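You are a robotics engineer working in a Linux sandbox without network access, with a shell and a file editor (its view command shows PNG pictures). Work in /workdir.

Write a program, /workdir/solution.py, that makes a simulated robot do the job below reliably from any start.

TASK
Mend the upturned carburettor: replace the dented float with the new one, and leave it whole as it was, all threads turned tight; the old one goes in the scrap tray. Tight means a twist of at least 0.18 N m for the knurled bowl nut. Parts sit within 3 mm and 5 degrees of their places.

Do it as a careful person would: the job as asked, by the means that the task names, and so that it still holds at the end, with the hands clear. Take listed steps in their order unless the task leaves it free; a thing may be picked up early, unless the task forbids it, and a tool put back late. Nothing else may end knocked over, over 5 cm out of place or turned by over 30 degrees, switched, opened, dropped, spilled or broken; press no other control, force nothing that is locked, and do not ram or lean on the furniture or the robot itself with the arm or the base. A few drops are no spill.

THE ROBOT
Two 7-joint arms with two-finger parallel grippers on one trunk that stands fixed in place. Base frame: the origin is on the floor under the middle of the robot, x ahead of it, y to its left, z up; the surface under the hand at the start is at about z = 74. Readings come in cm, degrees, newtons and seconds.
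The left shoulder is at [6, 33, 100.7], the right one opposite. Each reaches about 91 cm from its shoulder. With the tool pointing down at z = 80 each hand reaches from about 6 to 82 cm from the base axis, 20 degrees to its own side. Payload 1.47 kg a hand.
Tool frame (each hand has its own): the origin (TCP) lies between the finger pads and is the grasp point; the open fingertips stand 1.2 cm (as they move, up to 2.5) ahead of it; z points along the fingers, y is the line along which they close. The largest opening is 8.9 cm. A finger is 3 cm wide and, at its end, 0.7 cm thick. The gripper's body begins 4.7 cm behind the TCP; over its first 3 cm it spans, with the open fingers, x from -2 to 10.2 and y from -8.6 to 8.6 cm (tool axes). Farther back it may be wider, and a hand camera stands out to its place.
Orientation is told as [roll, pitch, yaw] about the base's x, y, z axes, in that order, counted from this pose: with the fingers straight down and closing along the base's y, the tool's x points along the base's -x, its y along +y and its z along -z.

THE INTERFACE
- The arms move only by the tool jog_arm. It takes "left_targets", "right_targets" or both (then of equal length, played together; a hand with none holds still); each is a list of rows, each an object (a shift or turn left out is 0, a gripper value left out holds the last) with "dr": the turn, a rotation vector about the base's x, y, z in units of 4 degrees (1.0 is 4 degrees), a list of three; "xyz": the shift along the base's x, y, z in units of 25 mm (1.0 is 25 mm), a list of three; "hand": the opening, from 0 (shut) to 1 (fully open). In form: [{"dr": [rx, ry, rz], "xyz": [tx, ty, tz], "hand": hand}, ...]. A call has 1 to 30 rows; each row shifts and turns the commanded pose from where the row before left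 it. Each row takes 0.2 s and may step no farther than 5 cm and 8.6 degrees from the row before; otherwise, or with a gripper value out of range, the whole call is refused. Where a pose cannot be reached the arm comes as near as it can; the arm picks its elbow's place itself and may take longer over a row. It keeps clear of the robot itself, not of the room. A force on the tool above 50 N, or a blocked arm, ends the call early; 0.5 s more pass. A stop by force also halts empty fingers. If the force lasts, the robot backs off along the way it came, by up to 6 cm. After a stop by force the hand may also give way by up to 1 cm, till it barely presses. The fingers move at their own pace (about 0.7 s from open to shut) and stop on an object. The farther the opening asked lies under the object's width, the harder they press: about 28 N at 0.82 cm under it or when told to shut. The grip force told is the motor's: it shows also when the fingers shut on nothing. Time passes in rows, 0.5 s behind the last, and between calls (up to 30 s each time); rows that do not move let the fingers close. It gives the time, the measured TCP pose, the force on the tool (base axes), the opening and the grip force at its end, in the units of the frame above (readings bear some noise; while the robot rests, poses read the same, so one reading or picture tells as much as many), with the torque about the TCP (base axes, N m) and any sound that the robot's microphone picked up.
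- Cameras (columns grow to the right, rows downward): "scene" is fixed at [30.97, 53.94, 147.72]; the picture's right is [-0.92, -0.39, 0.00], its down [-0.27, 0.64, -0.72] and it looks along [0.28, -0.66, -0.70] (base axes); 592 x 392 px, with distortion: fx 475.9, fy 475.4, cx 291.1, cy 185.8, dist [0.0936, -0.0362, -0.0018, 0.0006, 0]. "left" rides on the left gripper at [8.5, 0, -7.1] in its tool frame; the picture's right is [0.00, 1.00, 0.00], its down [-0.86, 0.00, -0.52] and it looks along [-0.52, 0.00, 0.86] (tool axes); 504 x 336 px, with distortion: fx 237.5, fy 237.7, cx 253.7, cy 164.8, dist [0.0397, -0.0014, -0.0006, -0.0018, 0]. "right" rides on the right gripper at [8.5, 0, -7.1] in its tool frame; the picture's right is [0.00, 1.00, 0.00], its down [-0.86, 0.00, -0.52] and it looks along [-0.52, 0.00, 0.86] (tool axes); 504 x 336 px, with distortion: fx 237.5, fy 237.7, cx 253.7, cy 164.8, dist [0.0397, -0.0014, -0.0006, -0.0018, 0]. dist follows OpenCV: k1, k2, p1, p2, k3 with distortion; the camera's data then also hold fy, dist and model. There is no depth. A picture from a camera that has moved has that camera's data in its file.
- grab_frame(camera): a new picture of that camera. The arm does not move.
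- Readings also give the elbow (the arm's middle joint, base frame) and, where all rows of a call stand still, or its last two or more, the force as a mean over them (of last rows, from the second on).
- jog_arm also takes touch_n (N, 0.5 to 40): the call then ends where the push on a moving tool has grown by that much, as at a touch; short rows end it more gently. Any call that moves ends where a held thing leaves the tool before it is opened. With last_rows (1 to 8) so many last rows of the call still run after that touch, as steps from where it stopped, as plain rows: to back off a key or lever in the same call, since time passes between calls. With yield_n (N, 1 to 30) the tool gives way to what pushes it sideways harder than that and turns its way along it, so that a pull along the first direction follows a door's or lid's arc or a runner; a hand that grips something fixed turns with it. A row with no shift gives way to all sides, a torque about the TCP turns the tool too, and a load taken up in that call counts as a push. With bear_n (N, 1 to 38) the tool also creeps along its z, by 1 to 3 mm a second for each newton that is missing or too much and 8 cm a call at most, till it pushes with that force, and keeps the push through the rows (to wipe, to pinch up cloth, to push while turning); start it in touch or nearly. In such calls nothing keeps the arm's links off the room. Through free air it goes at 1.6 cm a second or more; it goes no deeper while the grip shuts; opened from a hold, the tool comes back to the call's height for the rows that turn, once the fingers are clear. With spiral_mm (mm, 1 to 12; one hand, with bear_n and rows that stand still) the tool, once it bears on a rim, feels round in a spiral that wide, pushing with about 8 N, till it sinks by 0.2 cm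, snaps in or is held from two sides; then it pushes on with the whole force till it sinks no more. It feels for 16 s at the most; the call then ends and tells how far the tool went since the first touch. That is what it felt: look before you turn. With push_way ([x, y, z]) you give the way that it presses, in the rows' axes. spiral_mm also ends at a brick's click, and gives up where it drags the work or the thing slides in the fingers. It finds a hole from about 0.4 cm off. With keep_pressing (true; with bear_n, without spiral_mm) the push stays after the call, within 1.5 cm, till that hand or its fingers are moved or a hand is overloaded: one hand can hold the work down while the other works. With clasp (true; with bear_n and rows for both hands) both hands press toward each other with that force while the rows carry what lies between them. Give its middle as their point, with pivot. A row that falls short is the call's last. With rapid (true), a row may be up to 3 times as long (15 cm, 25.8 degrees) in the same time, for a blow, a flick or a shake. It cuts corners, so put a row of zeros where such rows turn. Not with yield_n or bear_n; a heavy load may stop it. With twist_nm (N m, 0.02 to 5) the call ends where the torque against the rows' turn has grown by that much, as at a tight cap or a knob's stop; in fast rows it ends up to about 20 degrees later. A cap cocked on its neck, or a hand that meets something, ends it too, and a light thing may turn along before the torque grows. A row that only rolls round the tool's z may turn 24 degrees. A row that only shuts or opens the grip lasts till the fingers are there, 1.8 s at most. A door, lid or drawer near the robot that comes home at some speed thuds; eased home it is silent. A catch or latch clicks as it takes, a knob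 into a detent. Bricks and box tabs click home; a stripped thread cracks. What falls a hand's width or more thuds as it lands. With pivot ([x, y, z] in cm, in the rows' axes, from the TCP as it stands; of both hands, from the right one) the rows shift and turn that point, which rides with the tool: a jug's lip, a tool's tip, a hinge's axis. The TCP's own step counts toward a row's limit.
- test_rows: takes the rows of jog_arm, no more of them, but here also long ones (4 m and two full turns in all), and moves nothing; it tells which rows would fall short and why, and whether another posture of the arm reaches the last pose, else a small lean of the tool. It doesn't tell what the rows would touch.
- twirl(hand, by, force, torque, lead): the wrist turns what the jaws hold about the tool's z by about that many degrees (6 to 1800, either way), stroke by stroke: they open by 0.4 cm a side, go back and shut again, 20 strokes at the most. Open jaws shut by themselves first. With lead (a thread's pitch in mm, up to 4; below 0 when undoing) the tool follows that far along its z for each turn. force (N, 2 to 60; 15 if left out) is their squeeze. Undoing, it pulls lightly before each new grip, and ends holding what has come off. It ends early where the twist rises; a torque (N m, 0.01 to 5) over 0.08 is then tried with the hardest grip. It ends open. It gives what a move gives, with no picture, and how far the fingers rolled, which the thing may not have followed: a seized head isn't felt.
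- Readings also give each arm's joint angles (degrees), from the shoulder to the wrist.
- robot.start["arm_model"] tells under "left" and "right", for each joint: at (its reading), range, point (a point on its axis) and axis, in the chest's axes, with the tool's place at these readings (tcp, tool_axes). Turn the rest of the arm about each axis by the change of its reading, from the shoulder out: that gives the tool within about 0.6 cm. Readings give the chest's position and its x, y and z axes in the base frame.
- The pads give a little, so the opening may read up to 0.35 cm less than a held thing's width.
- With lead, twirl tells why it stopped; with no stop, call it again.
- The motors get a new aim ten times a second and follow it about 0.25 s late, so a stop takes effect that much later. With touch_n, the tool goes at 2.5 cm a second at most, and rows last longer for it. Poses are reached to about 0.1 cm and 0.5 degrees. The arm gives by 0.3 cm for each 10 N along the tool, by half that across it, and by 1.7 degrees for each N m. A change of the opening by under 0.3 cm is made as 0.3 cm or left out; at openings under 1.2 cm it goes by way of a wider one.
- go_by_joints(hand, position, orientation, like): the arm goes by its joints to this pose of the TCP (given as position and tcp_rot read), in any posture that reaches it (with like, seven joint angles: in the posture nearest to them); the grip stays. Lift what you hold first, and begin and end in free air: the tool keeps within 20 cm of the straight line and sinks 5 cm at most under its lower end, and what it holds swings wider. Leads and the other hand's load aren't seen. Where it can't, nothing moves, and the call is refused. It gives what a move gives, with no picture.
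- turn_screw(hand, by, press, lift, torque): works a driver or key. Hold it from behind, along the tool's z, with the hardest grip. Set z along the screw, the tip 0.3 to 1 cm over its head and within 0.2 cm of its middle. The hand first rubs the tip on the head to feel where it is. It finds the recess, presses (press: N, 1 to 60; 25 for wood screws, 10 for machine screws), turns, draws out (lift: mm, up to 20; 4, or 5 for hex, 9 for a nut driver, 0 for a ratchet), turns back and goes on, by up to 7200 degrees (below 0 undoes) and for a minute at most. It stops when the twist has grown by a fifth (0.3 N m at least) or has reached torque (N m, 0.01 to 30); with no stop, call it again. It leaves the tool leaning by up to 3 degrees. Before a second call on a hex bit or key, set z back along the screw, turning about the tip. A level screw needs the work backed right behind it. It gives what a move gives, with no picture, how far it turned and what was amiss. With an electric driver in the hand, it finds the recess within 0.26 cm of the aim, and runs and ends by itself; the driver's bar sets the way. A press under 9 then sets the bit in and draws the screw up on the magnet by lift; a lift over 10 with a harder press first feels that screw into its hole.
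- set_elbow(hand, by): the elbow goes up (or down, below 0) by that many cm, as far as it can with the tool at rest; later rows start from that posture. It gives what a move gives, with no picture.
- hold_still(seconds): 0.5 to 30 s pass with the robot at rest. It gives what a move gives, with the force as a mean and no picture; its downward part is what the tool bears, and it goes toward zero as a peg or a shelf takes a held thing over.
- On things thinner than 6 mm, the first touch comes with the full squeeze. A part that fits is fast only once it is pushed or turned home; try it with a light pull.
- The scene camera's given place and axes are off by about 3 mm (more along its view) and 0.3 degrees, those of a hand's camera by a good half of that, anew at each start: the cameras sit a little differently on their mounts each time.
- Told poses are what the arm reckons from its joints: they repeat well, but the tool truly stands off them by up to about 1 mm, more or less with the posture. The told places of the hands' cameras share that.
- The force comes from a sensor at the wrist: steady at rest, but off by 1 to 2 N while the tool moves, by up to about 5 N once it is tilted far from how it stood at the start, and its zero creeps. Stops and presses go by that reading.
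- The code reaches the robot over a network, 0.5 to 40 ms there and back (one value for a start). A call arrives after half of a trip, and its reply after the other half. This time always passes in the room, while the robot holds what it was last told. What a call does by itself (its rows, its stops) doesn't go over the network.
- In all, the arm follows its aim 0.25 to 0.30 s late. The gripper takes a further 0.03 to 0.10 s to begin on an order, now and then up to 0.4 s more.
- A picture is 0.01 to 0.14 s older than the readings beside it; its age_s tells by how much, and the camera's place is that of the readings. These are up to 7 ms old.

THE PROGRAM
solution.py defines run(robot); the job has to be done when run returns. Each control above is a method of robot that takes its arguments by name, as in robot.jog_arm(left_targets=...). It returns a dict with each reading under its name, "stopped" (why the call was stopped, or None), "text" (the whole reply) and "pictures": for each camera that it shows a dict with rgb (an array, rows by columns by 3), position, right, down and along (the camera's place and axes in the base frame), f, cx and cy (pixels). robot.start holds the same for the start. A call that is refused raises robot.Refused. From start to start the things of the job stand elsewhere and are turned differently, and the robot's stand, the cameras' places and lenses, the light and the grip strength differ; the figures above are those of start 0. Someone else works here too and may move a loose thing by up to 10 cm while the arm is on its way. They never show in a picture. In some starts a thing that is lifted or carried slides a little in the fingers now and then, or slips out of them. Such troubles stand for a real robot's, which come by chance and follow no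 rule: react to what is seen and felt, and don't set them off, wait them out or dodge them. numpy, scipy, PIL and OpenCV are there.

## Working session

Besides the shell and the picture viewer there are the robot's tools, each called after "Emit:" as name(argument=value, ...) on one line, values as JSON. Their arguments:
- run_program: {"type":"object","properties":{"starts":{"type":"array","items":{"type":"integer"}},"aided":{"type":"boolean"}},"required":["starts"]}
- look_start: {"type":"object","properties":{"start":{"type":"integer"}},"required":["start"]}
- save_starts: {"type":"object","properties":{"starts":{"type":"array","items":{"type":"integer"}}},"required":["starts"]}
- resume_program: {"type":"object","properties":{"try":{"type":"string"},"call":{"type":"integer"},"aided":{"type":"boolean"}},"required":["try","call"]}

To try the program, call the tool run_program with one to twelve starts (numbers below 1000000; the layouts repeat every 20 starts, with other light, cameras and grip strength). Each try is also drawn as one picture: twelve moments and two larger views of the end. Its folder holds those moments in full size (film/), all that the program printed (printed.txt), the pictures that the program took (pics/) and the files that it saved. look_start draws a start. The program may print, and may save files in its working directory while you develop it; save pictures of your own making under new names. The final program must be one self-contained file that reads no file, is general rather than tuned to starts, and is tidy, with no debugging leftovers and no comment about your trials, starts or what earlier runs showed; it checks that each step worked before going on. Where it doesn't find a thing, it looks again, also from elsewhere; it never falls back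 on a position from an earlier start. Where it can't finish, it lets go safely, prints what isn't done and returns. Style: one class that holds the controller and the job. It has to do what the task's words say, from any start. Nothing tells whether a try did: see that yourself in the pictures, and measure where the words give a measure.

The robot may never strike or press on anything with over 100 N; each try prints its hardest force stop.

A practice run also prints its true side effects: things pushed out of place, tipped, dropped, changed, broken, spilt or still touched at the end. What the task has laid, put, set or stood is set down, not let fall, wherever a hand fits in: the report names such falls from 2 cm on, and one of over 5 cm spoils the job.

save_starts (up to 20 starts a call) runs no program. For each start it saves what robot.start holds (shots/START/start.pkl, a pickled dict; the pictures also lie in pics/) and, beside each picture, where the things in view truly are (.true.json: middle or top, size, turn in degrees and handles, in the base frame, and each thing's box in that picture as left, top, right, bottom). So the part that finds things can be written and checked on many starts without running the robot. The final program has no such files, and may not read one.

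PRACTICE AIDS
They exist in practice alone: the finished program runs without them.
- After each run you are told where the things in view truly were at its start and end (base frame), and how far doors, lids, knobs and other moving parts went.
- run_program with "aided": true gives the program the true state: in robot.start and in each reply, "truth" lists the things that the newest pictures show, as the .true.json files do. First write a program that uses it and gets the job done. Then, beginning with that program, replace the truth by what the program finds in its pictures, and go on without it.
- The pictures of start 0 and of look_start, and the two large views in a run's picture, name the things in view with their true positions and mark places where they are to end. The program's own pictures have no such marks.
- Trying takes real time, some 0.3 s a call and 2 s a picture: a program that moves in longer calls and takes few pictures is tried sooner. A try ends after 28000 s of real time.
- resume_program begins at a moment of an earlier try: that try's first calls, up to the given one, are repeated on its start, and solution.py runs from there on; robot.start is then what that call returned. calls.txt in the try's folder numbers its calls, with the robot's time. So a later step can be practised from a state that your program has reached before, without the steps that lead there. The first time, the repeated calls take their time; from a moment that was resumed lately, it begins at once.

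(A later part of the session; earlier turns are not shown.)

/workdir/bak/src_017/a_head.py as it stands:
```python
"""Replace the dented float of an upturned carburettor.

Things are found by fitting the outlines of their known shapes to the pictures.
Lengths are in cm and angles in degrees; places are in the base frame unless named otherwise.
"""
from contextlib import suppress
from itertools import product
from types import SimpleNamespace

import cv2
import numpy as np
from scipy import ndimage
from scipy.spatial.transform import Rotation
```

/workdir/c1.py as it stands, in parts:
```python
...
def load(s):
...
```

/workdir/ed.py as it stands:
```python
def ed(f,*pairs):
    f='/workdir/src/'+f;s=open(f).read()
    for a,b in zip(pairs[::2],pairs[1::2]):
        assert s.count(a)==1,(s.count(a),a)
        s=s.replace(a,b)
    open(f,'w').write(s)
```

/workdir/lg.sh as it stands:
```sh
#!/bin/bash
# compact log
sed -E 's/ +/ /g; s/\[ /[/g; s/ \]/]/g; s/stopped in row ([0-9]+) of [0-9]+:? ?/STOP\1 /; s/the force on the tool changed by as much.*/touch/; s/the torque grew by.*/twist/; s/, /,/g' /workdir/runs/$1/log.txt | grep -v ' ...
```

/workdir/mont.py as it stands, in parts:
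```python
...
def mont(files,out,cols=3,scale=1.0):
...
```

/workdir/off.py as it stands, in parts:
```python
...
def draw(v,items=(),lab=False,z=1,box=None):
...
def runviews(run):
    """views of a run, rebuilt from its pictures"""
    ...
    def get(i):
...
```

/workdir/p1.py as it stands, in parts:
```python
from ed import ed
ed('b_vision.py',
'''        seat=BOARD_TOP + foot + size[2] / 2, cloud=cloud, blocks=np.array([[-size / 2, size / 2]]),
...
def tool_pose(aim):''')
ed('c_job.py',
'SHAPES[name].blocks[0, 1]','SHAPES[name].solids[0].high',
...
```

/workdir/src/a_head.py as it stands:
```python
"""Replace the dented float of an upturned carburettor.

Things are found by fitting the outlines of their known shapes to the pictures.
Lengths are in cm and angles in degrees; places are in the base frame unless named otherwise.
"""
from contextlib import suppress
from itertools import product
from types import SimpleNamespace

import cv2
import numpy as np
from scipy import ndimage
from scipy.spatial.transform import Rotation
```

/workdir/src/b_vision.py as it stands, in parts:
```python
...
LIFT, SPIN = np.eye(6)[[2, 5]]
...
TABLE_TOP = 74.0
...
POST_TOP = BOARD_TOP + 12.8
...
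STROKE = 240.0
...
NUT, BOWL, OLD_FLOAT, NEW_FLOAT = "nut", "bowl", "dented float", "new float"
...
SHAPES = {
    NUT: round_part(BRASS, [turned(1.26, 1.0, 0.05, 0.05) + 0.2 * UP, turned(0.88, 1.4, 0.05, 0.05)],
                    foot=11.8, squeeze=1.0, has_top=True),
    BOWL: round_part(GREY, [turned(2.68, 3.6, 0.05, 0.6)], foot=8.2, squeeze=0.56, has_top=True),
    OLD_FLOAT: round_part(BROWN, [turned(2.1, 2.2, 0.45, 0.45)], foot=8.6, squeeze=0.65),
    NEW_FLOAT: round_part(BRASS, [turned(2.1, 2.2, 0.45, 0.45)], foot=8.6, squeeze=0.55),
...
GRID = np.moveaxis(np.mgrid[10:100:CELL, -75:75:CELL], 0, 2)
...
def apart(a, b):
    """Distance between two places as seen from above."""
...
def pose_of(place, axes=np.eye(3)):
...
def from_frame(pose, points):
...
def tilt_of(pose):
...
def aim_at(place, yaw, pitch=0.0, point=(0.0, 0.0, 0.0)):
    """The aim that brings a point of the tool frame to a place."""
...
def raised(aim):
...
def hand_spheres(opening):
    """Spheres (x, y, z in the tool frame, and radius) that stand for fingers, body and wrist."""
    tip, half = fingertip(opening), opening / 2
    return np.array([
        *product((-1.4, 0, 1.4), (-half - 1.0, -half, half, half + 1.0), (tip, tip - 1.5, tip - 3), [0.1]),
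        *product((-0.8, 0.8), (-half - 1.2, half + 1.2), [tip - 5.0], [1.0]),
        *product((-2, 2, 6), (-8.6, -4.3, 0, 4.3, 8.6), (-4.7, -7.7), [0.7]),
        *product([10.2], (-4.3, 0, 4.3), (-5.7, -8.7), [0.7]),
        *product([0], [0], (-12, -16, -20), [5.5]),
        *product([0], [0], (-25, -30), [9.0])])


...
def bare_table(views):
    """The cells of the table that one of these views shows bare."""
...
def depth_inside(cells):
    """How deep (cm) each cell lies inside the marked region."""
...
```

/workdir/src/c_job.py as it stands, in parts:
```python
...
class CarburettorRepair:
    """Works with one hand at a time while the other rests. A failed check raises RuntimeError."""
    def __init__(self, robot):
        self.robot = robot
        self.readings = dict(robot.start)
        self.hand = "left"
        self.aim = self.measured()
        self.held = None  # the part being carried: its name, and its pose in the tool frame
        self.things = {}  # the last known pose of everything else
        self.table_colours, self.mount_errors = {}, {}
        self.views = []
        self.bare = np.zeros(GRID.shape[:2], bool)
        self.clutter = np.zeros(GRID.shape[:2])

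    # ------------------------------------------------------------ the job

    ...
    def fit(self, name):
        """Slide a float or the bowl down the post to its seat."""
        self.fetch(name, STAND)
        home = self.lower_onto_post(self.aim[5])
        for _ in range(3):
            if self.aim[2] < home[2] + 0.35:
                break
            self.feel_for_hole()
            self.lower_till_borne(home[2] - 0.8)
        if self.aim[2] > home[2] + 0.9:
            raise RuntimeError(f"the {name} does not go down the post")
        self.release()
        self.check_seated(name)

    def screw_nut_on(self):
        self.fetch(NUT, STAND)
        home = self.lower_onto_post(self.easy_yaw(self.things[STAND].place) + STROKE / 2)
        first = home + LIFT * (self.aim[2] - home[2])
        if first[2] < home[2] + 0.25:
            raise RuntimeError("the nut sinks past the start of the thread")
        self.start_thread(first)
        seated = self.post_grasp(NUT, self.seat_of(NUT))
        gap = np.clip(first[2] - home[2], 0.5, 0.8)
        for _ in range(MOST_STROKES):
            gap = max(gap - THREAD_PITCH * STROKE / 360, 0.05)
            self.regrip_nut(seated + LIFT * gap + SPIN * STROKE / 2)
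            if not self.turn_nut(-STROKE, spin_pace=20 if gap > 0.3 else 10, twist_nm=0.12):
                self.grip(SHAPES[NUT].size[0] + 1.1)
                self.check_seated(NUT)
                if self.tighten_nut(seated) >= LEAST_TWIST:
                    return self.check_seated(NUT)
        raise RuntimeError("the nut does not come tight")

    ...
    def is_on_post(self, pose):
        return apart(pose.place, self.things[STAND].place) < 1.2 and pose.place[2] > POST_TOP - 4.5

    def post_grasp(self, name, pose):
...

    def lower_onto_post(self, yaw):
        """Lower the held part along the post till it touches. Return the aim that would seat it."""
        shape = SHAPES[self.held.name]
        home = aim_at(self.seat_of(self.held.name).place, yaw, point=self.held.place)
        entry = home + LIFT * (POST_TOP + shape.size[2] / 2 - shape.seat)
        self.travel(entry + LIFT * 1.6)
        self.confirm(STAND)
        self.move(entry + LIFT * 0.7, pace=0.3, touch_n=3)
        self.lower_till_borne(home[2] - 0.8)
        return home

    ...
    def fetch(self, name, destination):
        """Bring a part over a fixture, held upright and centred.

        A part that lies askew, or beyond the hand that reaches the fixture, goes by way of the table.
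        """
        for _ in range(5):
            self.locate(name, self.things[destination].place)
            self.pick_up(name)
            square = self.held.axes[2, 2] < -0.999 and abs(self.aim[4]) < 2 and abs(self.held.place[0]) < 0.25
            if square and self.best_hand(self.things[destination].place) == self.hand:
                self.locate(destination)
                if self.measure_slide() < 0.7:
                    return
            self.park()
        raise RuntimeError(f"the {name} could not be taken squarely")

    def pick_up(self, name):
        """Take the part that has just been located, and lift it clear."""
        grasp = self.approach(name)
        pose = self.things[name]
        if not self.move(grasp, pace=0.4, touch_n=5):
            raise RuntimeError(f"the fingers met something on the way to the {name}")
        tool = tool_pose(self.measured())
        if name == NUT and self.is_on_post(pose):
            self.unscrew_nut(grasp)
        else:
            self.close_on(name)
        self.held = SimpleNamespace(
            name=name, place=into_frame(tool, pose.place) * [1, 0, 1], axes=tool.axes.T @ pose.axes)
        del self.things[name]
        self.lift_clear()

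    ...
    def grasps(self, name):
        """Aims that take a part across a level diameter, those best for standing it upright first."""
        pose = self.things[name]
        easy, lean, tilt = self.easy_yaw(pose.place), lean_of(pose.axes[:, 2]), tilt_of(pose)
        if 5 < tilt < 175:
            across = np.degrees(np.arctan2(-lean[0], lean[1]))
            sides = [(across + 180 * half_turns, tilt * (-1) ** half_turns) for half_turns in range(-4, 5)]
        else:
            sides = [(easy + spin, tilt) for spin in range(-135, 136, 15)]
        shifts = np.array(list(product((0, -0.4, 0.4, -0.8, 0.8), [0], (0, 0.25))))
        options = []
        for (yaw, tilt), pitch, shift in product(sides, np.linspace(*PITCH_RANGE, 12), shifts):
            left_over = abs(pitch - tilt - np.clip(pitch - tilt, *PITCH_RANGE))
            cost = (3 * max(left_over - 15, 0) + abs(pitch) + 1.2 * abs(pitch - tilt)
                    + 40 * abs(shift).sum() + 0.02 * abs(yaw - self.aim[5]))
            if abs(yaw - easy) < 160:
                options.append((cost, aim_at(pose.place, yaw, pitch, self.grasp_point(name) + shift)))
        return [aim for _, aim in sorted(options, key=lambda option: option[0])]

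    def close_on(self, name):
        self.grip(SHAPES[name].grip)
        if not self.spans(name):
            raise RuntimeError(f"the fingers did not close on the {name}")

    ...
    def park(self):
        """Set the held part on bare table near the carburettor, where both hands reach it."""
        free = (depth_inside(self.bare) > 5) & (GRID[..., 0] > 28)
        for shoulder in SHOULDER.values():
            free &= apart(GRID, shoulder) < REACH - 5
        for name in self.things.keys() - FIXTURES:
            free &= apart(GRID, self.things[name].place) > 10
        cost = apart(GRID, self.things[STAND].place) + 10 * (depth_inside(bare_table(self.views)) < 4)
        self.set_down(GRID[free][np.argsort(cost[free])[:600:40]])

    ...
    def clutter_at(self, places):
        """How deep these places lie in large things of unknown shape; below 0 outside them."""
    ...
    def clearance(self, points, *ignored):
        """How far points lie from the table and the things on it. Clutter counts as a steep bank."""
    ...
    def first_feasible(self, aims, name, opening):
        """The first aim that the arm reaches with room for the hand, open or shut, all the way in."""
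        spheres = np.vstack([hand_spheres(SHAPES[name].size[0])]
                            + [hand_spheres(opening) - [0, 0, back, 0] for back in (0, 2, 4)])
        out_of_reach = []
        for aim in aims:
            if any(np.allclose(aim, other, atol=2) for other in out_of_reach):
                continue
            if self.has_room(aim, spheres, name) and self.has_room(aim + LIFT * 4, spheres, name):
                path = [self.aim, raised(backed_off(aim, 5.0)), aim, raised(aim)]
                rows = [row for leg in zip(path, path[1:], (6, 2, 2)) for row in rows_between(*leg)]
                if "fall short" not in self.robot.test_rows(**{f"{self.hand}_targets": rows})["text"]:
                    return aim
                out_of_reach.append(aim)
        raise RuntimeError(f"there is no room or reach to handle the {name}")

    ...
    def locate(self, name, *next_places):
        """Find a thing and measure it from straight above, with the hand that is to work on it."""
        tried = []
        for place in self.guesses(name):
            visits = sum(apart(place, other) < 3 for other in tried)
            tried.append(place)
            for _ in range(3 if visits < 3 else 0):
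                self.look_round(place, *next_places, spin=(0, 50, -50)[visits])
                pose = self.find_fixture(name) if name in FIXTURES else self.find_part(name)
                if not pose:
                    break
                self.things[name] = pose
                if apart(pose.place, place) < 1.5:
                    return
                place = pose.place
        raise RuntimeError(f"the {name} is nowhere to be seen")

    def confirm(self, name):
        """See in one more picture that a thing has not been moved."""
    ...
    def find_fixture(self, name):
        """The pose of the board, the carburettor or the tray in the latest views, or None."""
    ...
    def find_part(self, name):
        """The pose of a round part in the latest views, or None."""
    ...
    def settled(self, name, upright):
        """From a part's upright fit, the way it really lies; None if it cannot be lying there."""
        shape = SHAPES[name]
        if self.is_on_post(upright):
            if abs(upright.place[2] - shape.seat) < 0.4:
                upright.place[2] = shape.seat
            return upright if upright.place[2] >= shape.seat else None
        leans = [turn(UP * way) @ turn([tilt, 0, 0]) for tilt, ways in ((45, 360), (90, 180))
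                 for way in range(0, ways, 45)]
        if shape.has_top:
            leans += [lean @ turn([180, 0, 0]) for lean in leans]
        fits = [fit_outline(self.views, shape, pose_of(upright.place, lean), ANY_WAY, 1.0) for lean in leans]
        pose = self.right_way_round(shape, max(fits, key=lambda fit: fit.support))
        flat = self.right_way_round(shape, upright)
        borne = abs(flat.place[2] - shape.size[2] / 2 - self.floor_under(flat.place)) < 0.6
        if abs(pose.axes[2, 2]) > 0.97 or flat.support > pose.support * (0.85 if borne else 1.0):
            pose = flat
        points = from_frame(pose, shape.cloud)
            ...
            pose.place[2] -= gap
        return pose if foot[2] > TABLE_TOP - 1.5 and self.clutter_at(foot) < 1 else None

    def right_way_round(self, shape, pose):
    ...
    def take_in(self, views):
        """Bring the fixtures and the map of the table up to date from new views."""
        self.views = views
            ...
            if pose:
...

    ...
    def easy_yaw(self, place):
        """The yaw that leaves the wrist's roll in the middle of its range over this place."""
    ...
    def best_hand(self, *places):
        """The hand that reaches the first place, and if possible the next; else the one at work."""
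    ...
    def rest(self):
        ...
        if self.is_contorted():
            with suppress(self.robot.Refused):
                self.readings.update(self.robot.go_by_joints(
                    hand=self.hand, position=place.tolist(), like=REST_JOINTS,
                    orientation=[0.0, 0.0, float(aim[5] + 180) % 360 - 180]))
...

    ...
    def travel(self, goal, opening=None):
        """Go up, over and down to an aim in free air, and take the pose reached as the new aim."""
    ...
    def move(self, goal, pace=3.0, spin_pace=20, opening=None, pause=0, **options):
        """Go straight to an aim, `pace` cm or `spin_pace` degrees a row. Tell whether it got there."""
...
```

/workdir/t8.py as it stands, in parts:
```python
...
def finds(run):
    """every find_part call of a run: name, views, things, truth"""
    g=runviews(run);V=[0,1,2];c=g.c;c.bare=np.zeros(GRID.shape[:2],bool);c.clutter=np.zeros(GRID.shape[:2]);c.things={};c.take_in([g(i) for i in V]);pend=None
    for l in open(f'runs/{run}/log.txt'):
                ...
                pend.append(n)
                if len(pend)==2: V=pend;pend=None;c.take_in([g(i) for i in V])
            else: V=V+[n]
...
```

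View /workdir/v/a.png

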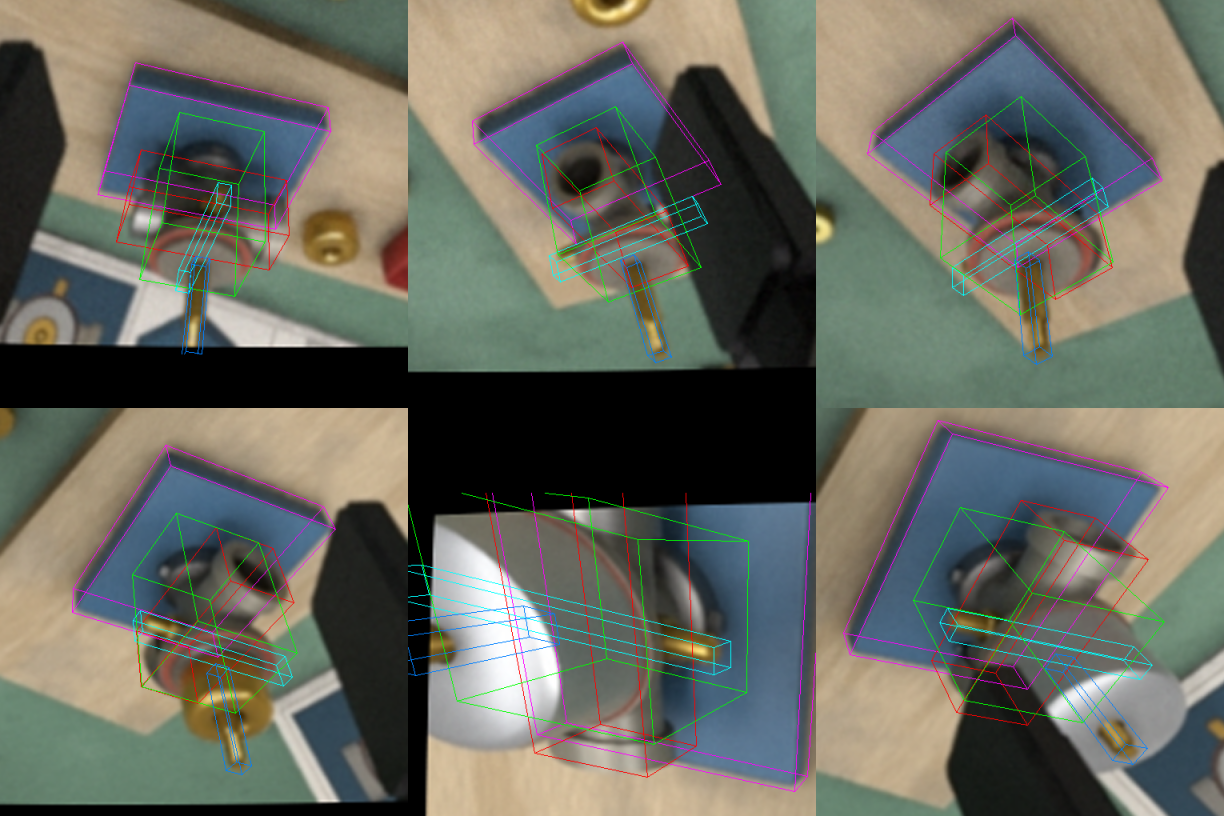

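```bash
cd /workdir && cat > p2.py <<'E'
from ed import ed
ed('b_vision.py',
'''        *product((-2, 2, 6), (-8.6, -4.3, 0, 4.3, 8.6), (-4.7, -7.7), [0.7]),
        *product([10.2], (-4.3, 0, 4.3), (-5.7, -8.7), [0.7]),
''','''        *product((-0.6, 1.4, 3.4, 5.4), range(-7, 8, 2), [-6.3], [2.0]),
        *product((7.2, 9.0), range(-3, 4, 2), [-7.0], [2.1]),
''')
ed('c_job.py',
'''        self.clutter = np.zeros(GRID.shape[:2])
''','''        self.clutter = np.zeros(GRID.shape[:2])
        self.blocked_aims = []
''',
'''        home = self.lower_onto_post(self.aim[5])''','''        home = self.lower_onto_post()''',
'''self.lower_onto_post(self.easy_yaw(self.things[STAND].place) + STROKE / 2)''','self.lower_onto_post()',
'''        return apart(pose.place, self.things[STAND].place) < 1.2 and pose.place[2] > POST_TOP - 4.5
''','''        centred = apart(pose.place, self.things[STAND].place) < 0.5
        return centred and pose.place[2] > POST_TOP - 4.5 and tilt_of(pose) < 10
''',
'def lower_onto_post(self, yaw):','def lower_onto_post(self):',
'''place, yaw, point=self.held.place)''','''place, self.aim[5], point=self.held.place)''',
'''        self.travel(entry + LIFT * 1.6)
        self.confirm(STAND)
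        self.move(entry + LIFT * 0.7, pace=0.3, touch_n=3)
''','''        self.move(entry + LIFT * 0.7, pace=0.4, touch_n=3)
''',
'''            self.locate(name, self.things[destination].place)
            self.pick_up(name)
''','''            self.locate(destination, self.things[name].place)
            self.locate(name, self.things[destination].place)
            self.pick_up(name)
            place = self.things[destination].place
''',
'''            if square and self.best_hand(self.things[destination].place) == self.hand:
                self.locate(destination)
''','''            if square and self.best_hand(place) == self.hand:
                self.travel(raised(aim_at(place, self.handy_yaw(name, place), point=self.held.place)))
                self.confirm(destination)
''',
'''touch_n=5):
            raise RuntimeError(f"the fingers met''','''touch_n=5):
            self.blocked_aims.append(grasp)
            raise RuntimeError(f"the fingers met''',
'''0.02 * abs(yaw - self.aim[5]))''','''0.02 * abs(yaw - self.handy_yaw(name, pose.place)))''',
'''    def close_on(self''','''    def handy_yaw(self, name, place):
        """The yaw at which to hold a part over a place. The nut needs a full stroke ahead of it."""
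        return self.easy_yaw(place) + STROKE / 2 if name == NUT else self.aim[5]

    def close_on(self''',
'depth_inside(self.bare) > 5)','depth_inside(self.bare) > 6)',
'''        out_of_reach = []
        for aim in aims:
            if any(np.allclose(aim, other, atol=2) for other in out_of_reach):''','''        ruled_out = self.blocked_aims[-3:]
        for aim in aims:
            if any(np.allclose(aim, other, atol=2) for other in ruled_out):''',
'out_of_reach.append(aim)','ruled_out.append(aim)',
'''        return pose if foot[2] > TABLE_TOP - 1.5 and self.clutter_at(foot) < 1 else None
''','''        rests = self.clearance(from_frame(pose, shape.cloud), name).min() < 0.8
        hollow = (name, BOWL, OLD_FLOAT, NEW_FLOAT) if name == BOWL else (name, BOWL)
        return pose if rests and self.clearance(pose.place[None], *hollow) > 0 else None
''',
'''            pose = self.find_fixture(name)
            if pose:
                self.things[name] = pose
''','''            pose, known = self.find_fixture(name), self.things.get(name)
            if pose and (not known or apart(pose.place, known.place) > 1
                         or apart(pose.place, self.aim) < SHAPES[name].size[0] / 2):
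                self.things[name] = pose
''',
'''        """Bring the fixtures and the map of the table up to date from new views."""''',
'''        """Update the map of the table, and the fixtures that are new, moved or seen from above."""''',
'''            with suppress(self.robot.Refused):
                self.readings.update(self.robot.go_by''','''            with suppress(self.robot.Refused):
                self.readings.update(self.robot.set_elbow(hand=self.hand, by=20))
                self.readings.update(self.robot.go_by''')
E
python p2.py; sed -i 's/if len(pend)==2: V=pend;pend=None;/if len(pend)==2: V=pend;pend=None;c.aim=g(n).tcp;/; s/c.things={};c.take_in/c.things={};c.aim=np.zeros(6);c.take_in/' t8.py; nproc
mkdir -p o; time (ls runs | grep '^01[3456]' | xargs -P 6 -I{} sh -c 'OMP_NUM_THREADS=1 timeout 560 python -u t8.py False {} > o/{}.txt 2>&1'); cat o/*.txt | wc -l; grep -h BAD o/01[345]* | cut -c1-200
```

```text
2
Still running in the background as job /tmp/bash_jobs.1000/f999823f3d0c (pid 5172).
```

```bash
cd /workdir; cat /tmp/bash_jobs.1000/f999823f3d0c/std*; grep -h BAD o/016* | sed 's/016_start//; s/array//' | cut -c1-150 | awk '{k=$1; if(c[k]++<7) print}'
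```

```text
real	15m35.615s
user	28m55.226s
sys	0m9.214s
2
734
015_start41 [34, 35] nut true ([46.0, -12.0, 74.7], 0) tilt 22 err [-0.13  0.1   0.26] m 0.94 s 1.79/1.79 h 1.00/0.00 BAD 6.8s
015_start42 [0, 1, 2] new float true ([62.9, -14.0, 76.9], 0) tilt 0 err [-0.5  -0.05 -0.  ] m 0.93 s 2.71/2.71 h 1.00/0.00 BAD 14.2s
015_start43 [0, 1, 2] new float true ([72.1, -23.3, 76.9], 0) tilt 0 err [ 0.44 -0.    0.  ] m 0.80 s 2.19/2.19 h -1.00/0.00 BAD 8.9s
015_start43 [31, 32] nut true ([41.9, 3.4, 74.7], 0) tilt 180 err [-0.07  0.05 -0.  ] m 0.81 s 1.42/1.42 h 0.00/-1.00 BAD 8.6s
015_start44 [43, 44] nut true ([20.8, -65.0, 74.7], 180) BAD 4.1s
015_start44 [46, 47] nut true ([20.8, -65.0, 74.7], 180) tilt 0 err [ 0.01 -0.04 -0.  ] m 0.85 s 1.80/1.80 h 1.00/0.00 BAD 4.8s
015_start48 [0, 1, 2] new float true ([70.7, -24.9, 76.1], 90) tilt 90 err [ 0.43 -0.29 -0.01] m 0.85 s 2.57/2.57 h 0.00/-1.00 BAD 4.8s
46 [6, 7] nut true ([89.0, -46.2, 0.7], 180) BAD 5.6s
46 [9, 10] nut true ([89.0, -46.2, 0.7], 180) BAD 10.0s
46 [11, 12] nut true ([89.0, -46.2, 0.7], 180) tilt 136 err [-41.08  41.06  78.35] m 0.43 s 0.74/0.67 h 0.00/-1.00 BAD 11.5s
46 [13, 14] nut true ([89.0, -46.2, 0.7], 180) BAD 6.1s
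46 [15, 16] nut true ([89.0, -46.2, 0.7], 180) BAD 1.4s
46 [20, 21] nut true ([89.0, -46.2, 0.7], 180) BAD 10.3s
46 [22, 23] nut true ([89.0, -46.2, 0.7], 180) BAD 10.7s
49 [0, 1, 2] new float true ([66.0, -21.3, 76.9], 0) tilt 0 err [-0.54  0.02  0.  ] m 0.96 s 2.86/2.86 h -1.00/0.00 BAD 15.5s
51 [8, 9] nut true ([40.8, -16.9, 74.7], 0) tilt 156 err [0.06 0.1  0.43] m 0.84 s 1.51/1.51 h 0.00/1.00 BAD 11.1s
51 [16, 17] bowl true ([53.0, -6.6, 86.7], 23) BAD 9.5s
51 [18, 19] bowl true None tilt 45 err [100.66  47.04  75.46] m 0.60 s 0.52/0.44 h 0.00/0.00 BAD 3.7s
51 [27, 28] bowl true ([53.0, -6.6, 86.7], 23) BAD 4.6s
51 [34, 35] bowl true ([53.0, -6.6, 86.7], 23) BAD 0.7s
51 [39, 40] bowl true ([53.0, -6.6, 86.7], 23) tilt 46 err [ 48.42 -41.76 -12.05] m 0.52 s 0.53/0.46 h 0.00/0.00 BAD 5.8s
51 [41, 42] bowl true ([53.0, -6.6, 86.7], 23) BAD 0.5s
53 [6, 7] nut true ([8.4, -28.6, 0.7], 0) BAD 5.9s
53 [9, 10] nut true ([8.4, -28.6, 0.7], 0) BAD 5.5s
53 [11, 12] nut true ([8.4, -28.6, 0.7], 0) BAD 9.4s
53 [13, 14] nut true ([8.4, -28.6, 0.7], 0) BAD 13.4s
53 [18, 19] nut true ([8.4, -28.6, 0.7], 0) BAD 5.6s
53 [20, 21] nut true ([8.4, -28.6, 0.7], 0) BAD 6.1s
53 [25, 26] nut true ([8.4, -28.6, 0.7], 0) BAD 9.4s
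55 [0, 1, 2] new float true ([64.8, -13.0, 76.0], 42) tilt 40 err [-0.69  0.58  0.01] m 0.86 s 2.49/2.49 h -1.00/0.00 BAD 13.0s
55 [6, 7] nut true ([63.2, 10.3, 76.5], 0) tilt 140 err [0.14 0.16 0.62] m 0.78 s 1.72/1.68 h 0.00/-1.00 BAD 12.5s
55 [8, 9] nut true ([63.2, 10.3, 76.5], 0) tilt 136 err [-0.11 -0.14  0.66] m 0.71 s 1.52/1.53 h 0.00/-1.00 BAD 10.6s
55 [19, 20] bowl true ([56.0, 14.0, 86.7], 23) BAD 0.6s
55 [21, 22] bowl true ([56.0, 14.0, 86.7], 23) BAD 0.7s
55 [28, 29] bowl true ([56.0, 14.0, 86.7], 23) BAD 9.7s
55 [30, 31] bowl true ([56.0, 14.0, 86.7], 23) tilt 156 err [-0.08  0.08 -0.23] m 0.44 s 0.78/0.91 h 0.00/-1.00 BAD 12.5s
56 [0, 1, 2] new float true ([59.4, -25.2, 76.9], 0) tilt 0 err [-0.67  0.4   0.  ] m 0.88 s 2.34/2.34 h 1.00/0.00 BAD 16.5s
56 [6, 7] nut true ([-14.1, -34.0, 0.7], 180) BAD 1.1s
56 [9, 10] nut true ([-14.1, -34.0, 0.7], 180) BAD 4.8s
56 [11, 12] nut true ([-14.1, -34.0, 0.7], 180) BAD 15.4s
56 [13, 14] nut true ([-14.1, -34.0, 0.7], 180) BAD 1.4s
56 [18, 19] nut true ([-14.1, -34.0, 0.7], 180) BAD 4.4s
56 [20, 21] nut true ([-14.1, -34.0, 0.7], 180) BAD 0.6s
57 [6, 7] nut true ([72.8, 28.9, 75.3], 90) BAD 0.7s
57 [9, 10] nut true ([72.8, 28.9, 75.3], 90) tilt 103 err [0.05 0.   0.07] m 0.66 s 1.42/1.11 h 0.00/0.00 BAD 6.2s
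58 [6, 7] nut true ([-156.8, -78.5, 1.3], 90) BAD 1.0s
58 [9, 10] nut true ([-161.5, -79.8, 1.3], 90) BAD 6.7s
58 [11, 12] nut true ([-161.5, -79.8, 1.3], 90) BAD 10.9s
58 [13, 14] nut true ([-161.5, -79.8, 1.3], 90) BAD 6.6s
58 [18, 19] nut true ([-161.5, -79.8, 1.3], 90) BAD 11.9s
58 [20, 21] nut true ([-161.5, -79.8, 1.3], 90) BAD 9.7s
58 [25, 26] nut true ([-161.5, -79.8, 1.3], 90) BAD 12.7s
59 [0, 1, 2] new float true ([62.4, -33.9, 76.9], 0) tilt 0 err [ 0.49 -0.19  0.  ] m 0.88 s 2.13/2.13 h -1.00/0.00 BAD 14.3s
59 [14, 15] bowl true ([17.8, -17.8, 75.9], 90) BAD 9.7s
59 [17, 18] bowl true ([17.8, -17.8, 75.9], 90) BAD 9.2s
59 [19, 20] bowl true ([17.8, -17.8, 75.9], 90) BAD 3.7s
59 [21, 22] bowl true ([17.8, -17.8, 75.9], 90) BAD 4.4s
59 [26, 27] bowl true ([17.8, -17.8, 75.9], 90) BAD 0.8s
59 [28, 29] bowl true ([17.8, -17.8, 75.9], 90) BAD 0.1s
60 [6, 7] nut true ([60.8, -8.3, 78.4], 0) BAD 15.0s
60 [9, 10] nut true ([60.8, -8.3, 78.4], 0) BAD 5.1s
60 [11, 12] nut true ([60.8, -8.3, 78.4], 0) BAD 3.7s
60 [13, 14] nut true ([60.8, -8.3, 78.4], 0) BAD 5.7s
60 [18, 19] nut true ([60.8, -8.3, 78.4], 0) BAD 0.4s
60 [20, 21] nut true ([60.8, -8.3, 78.4], 0) tilt 27 err [0.1  0.11 0.3 ] m 0.72 s 1.32/1.34 h 1.00/0.00 BAD 6.7s
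60 [22, 23] nut true ([60.8, -8.3, 78.4], 0) BAD 3.4s
```

```bash
cd /workdir; for r in 015_start41 015_start43 015_start44; do echo == $r; grep nut o/$r.txt | cut -c13-150;  ./lg.sh $r | grep "LOC nut" | cut -c1-130; done
```

```text
== 015_start41
[3, 4] nut true ([60.9, -11.8, 88.3], 0) tilt 0 err [ 0.01 -0.06  0.  ] m 0.77 s 1.65/1.65 h 1.00/0.00  4.9s
[3, 4, 5] nut true ([60.9, -11.8, 88.3], 0) tilt 0 err [-0.   -0.04  0.  ] m 0.78 s 2.43/2.43 h 1.00/0.00  11.4s
[34, 35] nut true ([46.0, -12.0, 74.7], 0) tilt 22 err [-0.13  0.1   0.26] m 0.94 s 1.79/1.79 h 1.00/0.00 BAD 6.8s
[34, 35, 36] nut true ([46.0, -12.0, 74.7], 0) tilt 0 err [-0.06 -0.02 -0.  ] m 0.89 s 2.40/2.40 h 1.00/0.00  12.2s
[34, 35, 36, 37] nut true ([46.0, -12.0, 74.7], 0) tilt 0 err [-0.08 -0.   -0.  ] m 0.89 s 3.40/3.40 h 1.00/0.00  16.0s
 LOC nut <[60.91 -11.86 88.3] ax[0. 0. 1.] m0.77 s1.65> tilt 0 err [0.01 -0.06 0.] true tilt 0 stand <[60.89 -11.79 76.6] ax[0. 0.
 LOC nut <[45.87 -11.9 74.96] ax[0.19 -0.33 0.92] m0.94 s1.90> tilt 22 err [-0.13 0.1 0.26] true tilt 0 stand <[61.07 -11.87 76.6]
== 015_start43
[3, 4] nut true ([60.6, -3.6, 88.3], 0) tilt 0 err [-0.05  0.09  0.  ] m 0.76 s 1.65/1.65 h 1.00/0.00  1.5s
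[3, 4, 5] nut true ([60.6, -3.6, 88.3], 0) tilt 0 err [-0.05  0.08  0.  ] m 0.76 s 2.30/2.30 h 1.00/0.00  10.8s
[28, 29] nut true ([46.0, -5.6, 74.7], 0) tilt 0 err [-0.08  0.1  -0.  ] m 0.75 s 1.66/1.66 h 1.00/0.00  9.7s
[31, 32] nut true ([41.9, 3.4, 74.7], 0) tilt 180 err [-0.07  0.05 -0.  ] m 0.81 s 1.42/1.42 h 0.00/-1.00 BAD 8.6s
[33, 34] nut true ([41.9, 3.4, 74.7], 0) tilt 0 err [-0.1   0.03 -0.  ] m 0.90 s 1.82/1.82 h 1.00/0.00  4.6s
[33, 34, 35] nut true ([41.9, 3.4, 74.7], 0) tilt 0 err [-0.1 -0.  -0. ] m 0.90 s 2.65/2.65 h 1.00/0.00  7.0s
 LOC nut <[60.55 -3.51 88.3] ax[0. 0. 1.] m0.76 s1.65> tilt 0 err [-0.05 0.09 0.] true tilt 0 stand <[60.54 -3.49 76.6] ax[0. 0. 1
 LOC nut <[45.92 -5.5 74.7] ax[0. 0. 1.] m0.75 s1.66> tilt 0 err [-0.08 0.1 -0.] true tilt 0 stand <[60.69 -3.43 76.6] ax[0. 0. 1.
 LOC nut <[41.8 3.43 74.7] ax[0. 0. 1.] m0.90 s1.82> tilt 0 err [-0.1 0.03 -0.] true tilt 0 stand <[60.72 -3.42 76.6] ax[0. 0. 1.]
== 015_start44
[3, 4] nut true ([52.9, -6.5, 88.3], 0) tilt 0 err [ 0.08 -0.08  0.  ] m 0.82 s 1.71/1.71 h 1.00/0.00  0.7s
[3, 4, 5] nut true ([52.9, -6.5, 88.3], 0) tilt 0 err [ 0.07 -0.08  0.  ] m 0.82 s 2.47/2.47 h 1.00/0.00  5.9s
[40, 41] nut true ([38.0, -6.4, 74.7], 0) tilt 0 err [ 0.07 -0.04 -0.  ] m 0.69 s 1.64/1.64 h 1.00/0.00  5.0s
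[40, 41, 42] nut true ([38.0, -6.4, 74.7], 0) tilt 0 err [ 0.04 -0.06 -0.  ] m 0.88 s 2.48/2.48 h 1.00/0.00  8.3s
[43, 44] nut true ([20.8, -65.0, 74.7], 180) BAD 4.1s
[46, 47] nut true ([20.8, -65.0, 74.7], 180) tilt 0 err [ 0.01 -0.04 -0.  ] m 0.85 s 1.80/1.80 h 1.00/0.00 BAD 4.8s
[46, 47, 48] nut true ([20.8, -65.0, 74.7], 180) tilt 180 err [-0.01 -0.03 -0.  ] m 0.84 s 2.59/2.59 h 0.00/-1.00  9.2s
[46, 47, 48, 49] nut true ([20.8, -65.0, 74.7], 180) tilt 180 err [-0.05 -0.04 -0.  ] m 0.84 s 3.41/3.41 h 0.00/-1.00  13.1s
[50, 51] nut true ([37.9, -6.6, 75.3], 90) tilt 92 err [ 0.04 -0.   -0.02] m 0.79 s 1.61/1.30 h 0.00/0.00  6.1s
[50, 51, 52] nut true ([37.9, -6.6, 75.3], 90) tilt 92 err [ 0.04  0.02 -0.02] m 0.85 s 2.52/2.21 h -1.00/0.00  10.0s
[53, 54] nut true ([37.4, -4.9, 74.7], 0) tilt 0 err [ 0.06 -0.06 -0.  ] m 0.83 s 1.78/1.78 h 1.00/0.00  5.4s
[55, 56] nut true ([37.4, -4.9, 74.7], 0) tilt 0 err [ 0.07 -0.05 -0.  ] m 0.79 s 1.74/1.74 h 1.00/0.00  5.9s
[55, 56, 57] nut true ([37.4, -4.9, 74.7], 0) tilt 0 err [ 0.05 -0.06 -0.  ] m 0.89 s 2.61/2.61 h 1.00/0.00  8.6s
 LOC nut <[52.98 -6.58 88.3] ax[0. 0. 1.] m0.82 s1.71> tilt 0 err [0.08 -0.08 0.] true tilt 0 stand <[53. -6.57 76.6] ax[0. 0. 1.]
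 LOC nut <[38.07 -6.44 74.7] ax[0. 0. 1.] m0.69 s1.64> tilt 0 err [0.07 -0.04 -0.] true tilt 0 stand <[53.12 -6.6 76.6] ax[0. 0. 1
 LOC nut <[20.81 -65.04 74.7] ax[0. 0. 1.] m0.85 s1.80> tilt 0 err [0.01 -0.04 -0.] true tilt 180 stand <[53.12 -6.6 76.6] ax[0. 0
 LOC nut <[37.94 -6.6 75.28] ax[0.17 -0.98 -0.04] m0.79 s1.64> tilt 92 err [0.04 -0. -0.02] true tilt 90 stand <[53.13 -6.6 76.6] 
 LOC nut <[37.47 -4.95 74.7] ax[0. 0. 1.] m0.79 s1.74> tilt 0 err [0.07 -0.05 -0.] true tilt 0 stand <[53.11 -6.64 76.6] ax[0. 0. 
```

```bash
cd /workdir; grep -h "bowl true (.*8[67]\.[0-9]\]" o/016* | cut -c10-120 | awk '{k=$1; if(c[k]++<3) print}'; cat > t12.py <<'E'
from off import *
import sys
TN = {NUT: 'knurled bowl nut', BOWL: 'float bowl', OLD_FLOAT: 'dented float', NEW_FLOAT: 'new float'}
def case(run,V):
    f=f'o/{run}_{V[0]}_{len(V)}.pkl'
    if os.path.exists(f): d=pickle.load(open(f,'rb'));c=CarburettorRepair.__new__(CarburettorRepair);c.__dict__=d;return c
    g=runviews(run);c=g.c;c.bare=np.zeros(GRID.shape[:2],bool);c.clutter=np.zeros(GRID.shape[:2]);c.aim=g(V[-1]).tcp
    c.things={k:pose_of(*p) for k,p in g.meta[V[-1]]['things'].items()}
    c.bare=bare_table([g(i) for i in range(V[0])]);c.take_in([g(i) for i in V]);pickle.dump(c.__dict__,open(f,'wb'));return c
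def truth(c,name):
    t=[v.meta['truth'].get(TN[name]) for v in c.views];t=[x for x in t if x];return t[-1] if t else None
def show(cases,out='v/a.png',detail=False):
    ims=[]
    for run,V,name in cases:
        c=case(run,V);t=truth(c,name);sh=SHAPES[name]
        if detail:
            def st(n,u,f=CarburettorRepair.settled):
                r=f(c,n,u);print('    up',u.place,f'{u.match:.2f} {u.support:.2f} ->',r and (r.place,round(tilt_of(r)),round(r.match,2),round(r.support,2)));return r
            c.settled=st
        p=c.find_part(name)
        print(run,V,name,t and (t['centre'],t['tilt']),p and (p.place,round(tilt_of(p)),round(p.match,2),round(p.support,2)))
        q=p or pose_of(t['centre'] if t else c.things[STAND].place)
        ims+=[cv2.resize(draw(v,[(sh,q)],z=3,box=int(v.focal[0]*sh.size[0]*1.0/np.linalg.norm(v.origin-q.place)),lab=l),(300,300)) for l in(0,1) for v in c.views[-2:]]
    mont(ims,out,4)
E
```

```text
46 [107, 108] bowl true ([49.1, -2.4, 86.7], 23) tilt 25 err [-0.03 -0.02  0.01] m 0.59 s 1.44/1.29 h 1.00/0.00
46 [110, 111] bowl true ([49.1, -2.4, 86.7], 23) tilt 24 err [-0.01 -0.02  0.01] m 0.53 s 1.31/1.14 h 1.00/0.00
46 [114, 115] bowl true ([49.1, -2.4, 86.7], 23) tilt 23 err [-0.01  0.01 -0.06] m 0.59 s 1.25/1.11 h 1.00/0.00
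51 [13, 14] bowl true ([53.0, -6.6, 86.7], 23) tilt 25 err [-0.06  0.16 -0.03] m 0.60 s 1.41/1.27 h 1.00/0.00  
51 [16, 17] bowl true ([53.0, -6.6, 86.7], 23) BAD 9.5s
51 [20, 21] bowl true ([53.0, -6.6, 86.7], 23) tilt 24 err [-0.03  0.05 -0.02] m 0.60 s 1.44/1.21 h 1.00/0.00  
55 [16, 17] bowl true ([56.0, 14.0, 86.7], 23) tilt 24 err [-0.05  0.04  0.05] m 0.69 s 1.53/1.40 h 1.00/0.00  
55 [19, 20] bowl true ([56.0, 14.0, 86.7], 23) BAD 0.6s
55 [21, 22] bowl true ([56.0, 14.0, 86.7], 23) BAD 0.7s
58 [32, 33] bowl true ([58.0, 1.1, 87.0], 33) tilt 31 err [ 0.05 -0.06 -0.15] m 0.67 s 1.41/1.21 h 1.00/0.00  8
58 [34, 35] bowl true ([58.0, 1.1, 87.0], 33) tilt 30 err [ 0.04 -0.09 -0.16] m 0.66 s 1.40/1.22 h 1.00/0.00  5
58 [36, 37] bowl true ([58.0, 1.1, 87.0], 33) tilt 30 err [ 0.04 -0.09 -0.17] m 0.66 s 1.38/1.18 h 1.00/0.00  7
```

```bash
cd /workdir; python - <<'E'
import re,glob,numpy as np
T=[];F=[]
for f in sorted(glob.glob('o/01[56]*.txt')):
    for l in open(f):
        m=re.search(r'err \[([^\]]*)\] m (\S+) s (\S+)/',l)
        if m:
            e=np.array(m[1].split(),float);(T if abs(e).max()<1.2 else F).append((float(m[3]),float(m[2]),l.strip()[:130]))
for x in sorted(T)[:12]: print('T',x[2])
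for x in sorted(F)[::-1][:40]: print('F',x[2])
E
grep -h 'nut true (.*\(78\.4\|8[89]\.[0-9]\)\]\|dented float true (.*7[89]\.[0-9]\]' o/016* | grep -v '\[3, 4' | cut -c10-120 | awk '{k=$1; if(c[k]++<9) print}' | grep tilt
```

```text
T 016_start55 [30, 31] bowl true ([56.0, 14.0, 86.7], 23) tilt 156 err [-0.08  0.08 -0.23] m 0.44 s 0.78/0.91 h 0.00/-1.00 BAD 12.5s
T 016_start55 [107, 108] bowl true ([56.0, 14.0, 86.7], 23) tilt 156 err [-0.08  0.13 -0.27] m 0.46 s 0.79/0.96 h 0.00/-1.00 BAD 14.
T 016_start55 [162, 163] bowl true ([56.0, 14.0, 86.7], 23) tilt 157 err [-0.14  0.13 -0.26] m 0.48 s 0.80/0.93 h 0.00/-1.00 BAD 6.1
T 016_start55 [72, 73] bowl true ([56.0, 14.0, 86.7], 23) tilt 24 err [-0.03  0.01  0.08] m 0.56 s 0.91/0.81 h 1.00/0.00  10.4s
T 016_start46 [156, 157] bowl true ([49.1, -2.4, 86.7], 23) tilt 18 err [ 0.03 -0.01 -0.17] m 0.45 s 1.01/1.01 h 1.00/0.00  5.8s
T 016_start56 [128, 129] dented float true ([55.7, -7.6, 85.5], 0) tilt 0 err [-0.06 -0.01 -0.  ] m 0.53 s 1.10/1.10 h -1.00/0.00  4
T 016_start56 [139, 140] dented float true ([60.3, -9.3, 78.8], 0) tilt 0 err [-0.01 -0.06 -0.  ] m 0.58 s 1.12/1.12 h 1.00/0.00  4.
T 016_start56 [143, 144] dented float true ([60.3, -9.3, 78.8], 0) tilt 0 err [-0.01 -0.06  0.  ] m 0.58 s 1.12/1.12 h 1.00/0.00  4.
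T 016_start56 [141, 142] dented float true ([60.3, -9.3, 78.8], 0) tilt 0 err [-0.01 -0.04  0.  ] m 0.61 s 1.12/1.12 h 1.00/0.00  3.
T 016_start60 [112, 113] nut true ([60.8, -8.3, 78.4], 0) tilt 0 err [ 0.03 -0.12 -0.  ] m 0.86 s 1.14/1.14 h 1.00/0.00  1.3s
T 016_start56 [135, 136] dented float true ([60.3, -9.3, 78.8], 0) tilt 0 err [ 0.   -0.06 -0.  ] m 0.63 s 1.15/1.15 h 1.00/0.00  3.
T 015_start50 [25, 26] bowl true ([40.0, -11.1, 75.8], 0) tilt 0 err [-0.04 -0.01 -0.  ] m 0.57 s 1.16/1.17 h 1.00/0.00  6.4s
F 016_start53 [107, 108] nut true None tilt 94 err [76.86 14.15 81.26] m 0.54 s 1.19/1.21 h 0.00/-1.00 BAD 6.0s
F 016_start46 [29, 30] nut true ([89.0, -46.2, 0.7], 180) tilt 128 err [-15.94  19.85  79.23] m 0.79 s 1.10/1.10 h 0.00/-1.00 BAD 10
F 016_start56 [93, 94] nut true None tilt 101 err [ 70.16 -63.12  75.35] m 0.42 s 0.91/0.77 h 0.00/0.00 BAD 17.6s
F 016_start58 [27, 28] nut true ([-161.5, -79.8, 1.3], 90) tilt 105 err [231.65  21.71  74.08] m 0.46 s 0.89/0.74 h 0.00/-1.00 BAD 1
F 016_start56 [95, 96] nut true None tilt 100 err [ 70.15 -63.13  75.35] m 0.43 s 0.89/0.74 h 0.00/-1.00 BAD 18.4s
F 016_start53 [144, 145] nut true None tilt 100 err [ 61.76 -16.39  79.08] m 0.43 s 0.88/0.80 h 0.00/-1.00 BAD 9.7s
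F 016_start46 [11, 12] nut true ([89.0, -46.2, 0.7], 180) tilt 136 err [-41.08  41.06  78.35] m 0.43 s 0.74/0.67 h 0.00/-1.00 BAD 11
F 016_start59 [98, 99] bowl true ([17.8, -17.6, 75.9], 90) tilt 48 err [83.23 50.76 -0.78] m 0.43 s 0.55/0.46 h 0.00/0.00 BAD 1.8s
F 016_start59 [226, 227] bowl true ([17.8, -17.3, 75.9], 90) tilt 47 err [84.11 48.5  -1.78] m 0.42 s 0.54/0.47 h 0.00/0.00 BAD 1.7s
F 016_start51 [39, 40] bowl true ([53.0, -6.6, 86.7], 23) tilt 46 err [ 48.42 -41.76 -12.05] m 0.52 s 0.53/0.46 h 0.00/0.00 BAD 5.8s
F 016_start59 [87, 88] bowl true ([17.8, -17.6, 75.9], 90) tilt 48 err [83.65 51.7  -1.31] m 0.46 s 0.53/0.47 h 0.00/0.00 BAD 0.8s
F 016_start51 [18, 19] bowl true None tilt 45 err [100.66  47.04  75.46] m 0.60 s 0.52/0.44 h 0.00/0.00 BAD 3.7s
F 016_start56 [126, 127] bowl true None tilt 46 err [99.77 53.76 77.15] m 0.59 s 0.52/0.44 h 0.00/0.00 BAD 4.7s
F 016_start51 [83, 84] bowl true ([53.0, -6.6, 86.7], 23) tilt 47 err [ 47.28 -42.95 -10.8 ] m 0.52 s 0.52/0.46 h 0.00/0.00 BAD 5.1s
F 016_start51 [62, 63] bowl true None tilt 47 err [101.84  47.39  74.08] m 0.58 s 0.49/0.43 h 0.00/0.00 BAD 4.5s
F 016_start59 [96, 97] bowl true ([17.8, -17.6, 75.9], 90) tilt 45 err [80.79 49.73  1.24] m 0.61 s 0.47/0.42 h 0.00/0.00 BAD 0.8s
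45 [6, 7] nut true ([52.8, 2.9, 88.7], 56) tilt 58 err [-0.02 -0.07 -0.2 ] m 0.74 s 1.58/1.29 h 1.00/0.00  6.0s
45 [8, 9] nut true ([52.8, 2.9, 88.7], 56) tilt 58 err [ 0.   -0.09 -0.21] m 0.74 s 1.59/1.28 h 1.00/0.00  6.7s
45 [10, 11] nut true ([52.8, 2.9, 88.7], 56) tilt 58 err [-0.03 -0.07 -0.24] m 0.76 s 1.59/1.27 h 1.00/0.00  5.
45 [12, 13] nut true ([52.8, 2.9, 88.7], 56) tilt 58 err [-0.02 -0.07 -0.21] m 0.75 s 1.58/1.27 h 1.00/0.00  5.
45 [14, 15] nut true ([52.8, 2.9, 88.7], 56) tilt 58 err [-0.02 -0.09 -0.22] m 0.77 s 1.59/1.27 h 1.00/0.00  6.
45 [16, 17] nut true ([52.8, 2.9, 88.7], 56) tilt 58 err [-0.02 -0.09 -0.22] m 0.78 s 1.58/1.30 h 1.00/0.00  11
45 [18, 19] nut true ([52.8, 2.9, 88.7], 56) tilt 58 err [ 0.   -0.09 -0.2 ] m 0.76 s 1.59/1.29 h 1.00/0.00  7.
52 [6, 7] nut true ([55.5, -14.0, 88.3], 0) tilt 0 err [-0.01  0.04 -0.04] m 0.58 s 1.40/1.40 h 1.00/0.00  7.0s
52 [8, 9] nut true ([55.5, -14.0, 88.3], 0) tilt 0 err [ 0.    0.03 -0.05] m 0.57 s 1.39/1.39 h 1.00/0.00  6.0s
52 [10, 11] nut true ([55.5, -14.0, 88.3], 0) tilt 0 err [-0.02  0.06 -0.04] m 0.56 s 1.37/1.37 h 1.00/0.00  7.
52 [12, 13] nut true ([55.5, -14.0, 88.3], 0) tilt 0 err [-0.01  0.06 -0.07] m 0.54 s 1.37/1.37 h 1.00/0.00  6.
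52 [14, 15] nut true ([55.5, -14.0, 88.3], 0) tilt 0 err [-0.01  0.06 -0.07] m 0.53 s 1.35/1.35 h 1.00/0.00  6.
52 [16, 17] nut true ([55.5, -14.0, 88.3], 0) tilt 0 err [-0.02  0.04 -0.04] m 0.51 s 1.34/1.34 h 1.00/0.00  8.
52 [18, 19] nut true ([55.5, -14.0, 88.3], 0) tilt 0 err [-0.01  0.04 -0.04] m 0.50 s 1.30/1.30 h 1.00/0.00  8.
56 [131, 132] dented float true ([60.3, -9.3, 78.8], 0) tilt 0 err [ 0.01 -0.07 -0.  ] m 0.62 s 1.16/1.16 h 1.0
56 [133, 134] dented float true ([60.3, -9.3, 78.8], 0) tilt 0 err [-0.   -0.07 -0.  ] m 0.61 s 1.20/1.20 h 1.0
56 [135, 136] dented float true ([60.3, -9.3, 78.8], 0) tilt 0 err [ 0.   -0.06 -0.  ] m 0.63 s 1.15/1.15 h 1.0
56 [137, 138] dented float true ([60.3, -9.3, 78.8], 0) tilt 0 err [-0.01 -0.05  0.  ] m 0.64 s 1.18/1.18 h 1.0
56 [139, 140] dented float true ([60.3, -9.3, 78.8], 0) tilt 0 err [-0.01 -0.06 -0.  ] m 0.58 s 1.12/1.12 h 1.0
56 [141, 142] dented float true ([60.3, -9.3, 78.8], 0) tilt 0 err [-0.01 -0.04  0.  ] m 0.61 s 1.12/1.12 h 1.0
56 [143, 144] dented float true ([60.3, -9.3, 78.8], 0) tilt 0 err [-0.01 -0.06  0.  ] m 0.58 s 1.12/1.12 h 1.0
60 [20, 21] nut true ([60.8, -8.3, 78.4], 0) tilt 27 err [0.1  0.11 0.3 ] m 0.72 s 1.32/1.34 h 1.00/0.00 BAD 6.
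60 [27, 28] nut true ([60.8, -8.3, 78.4], 0) tilt 138 err [0.1  0.11 0.64] m 0.60 s 1.45/1.51 h 0.00/-1.00 BAD 
```

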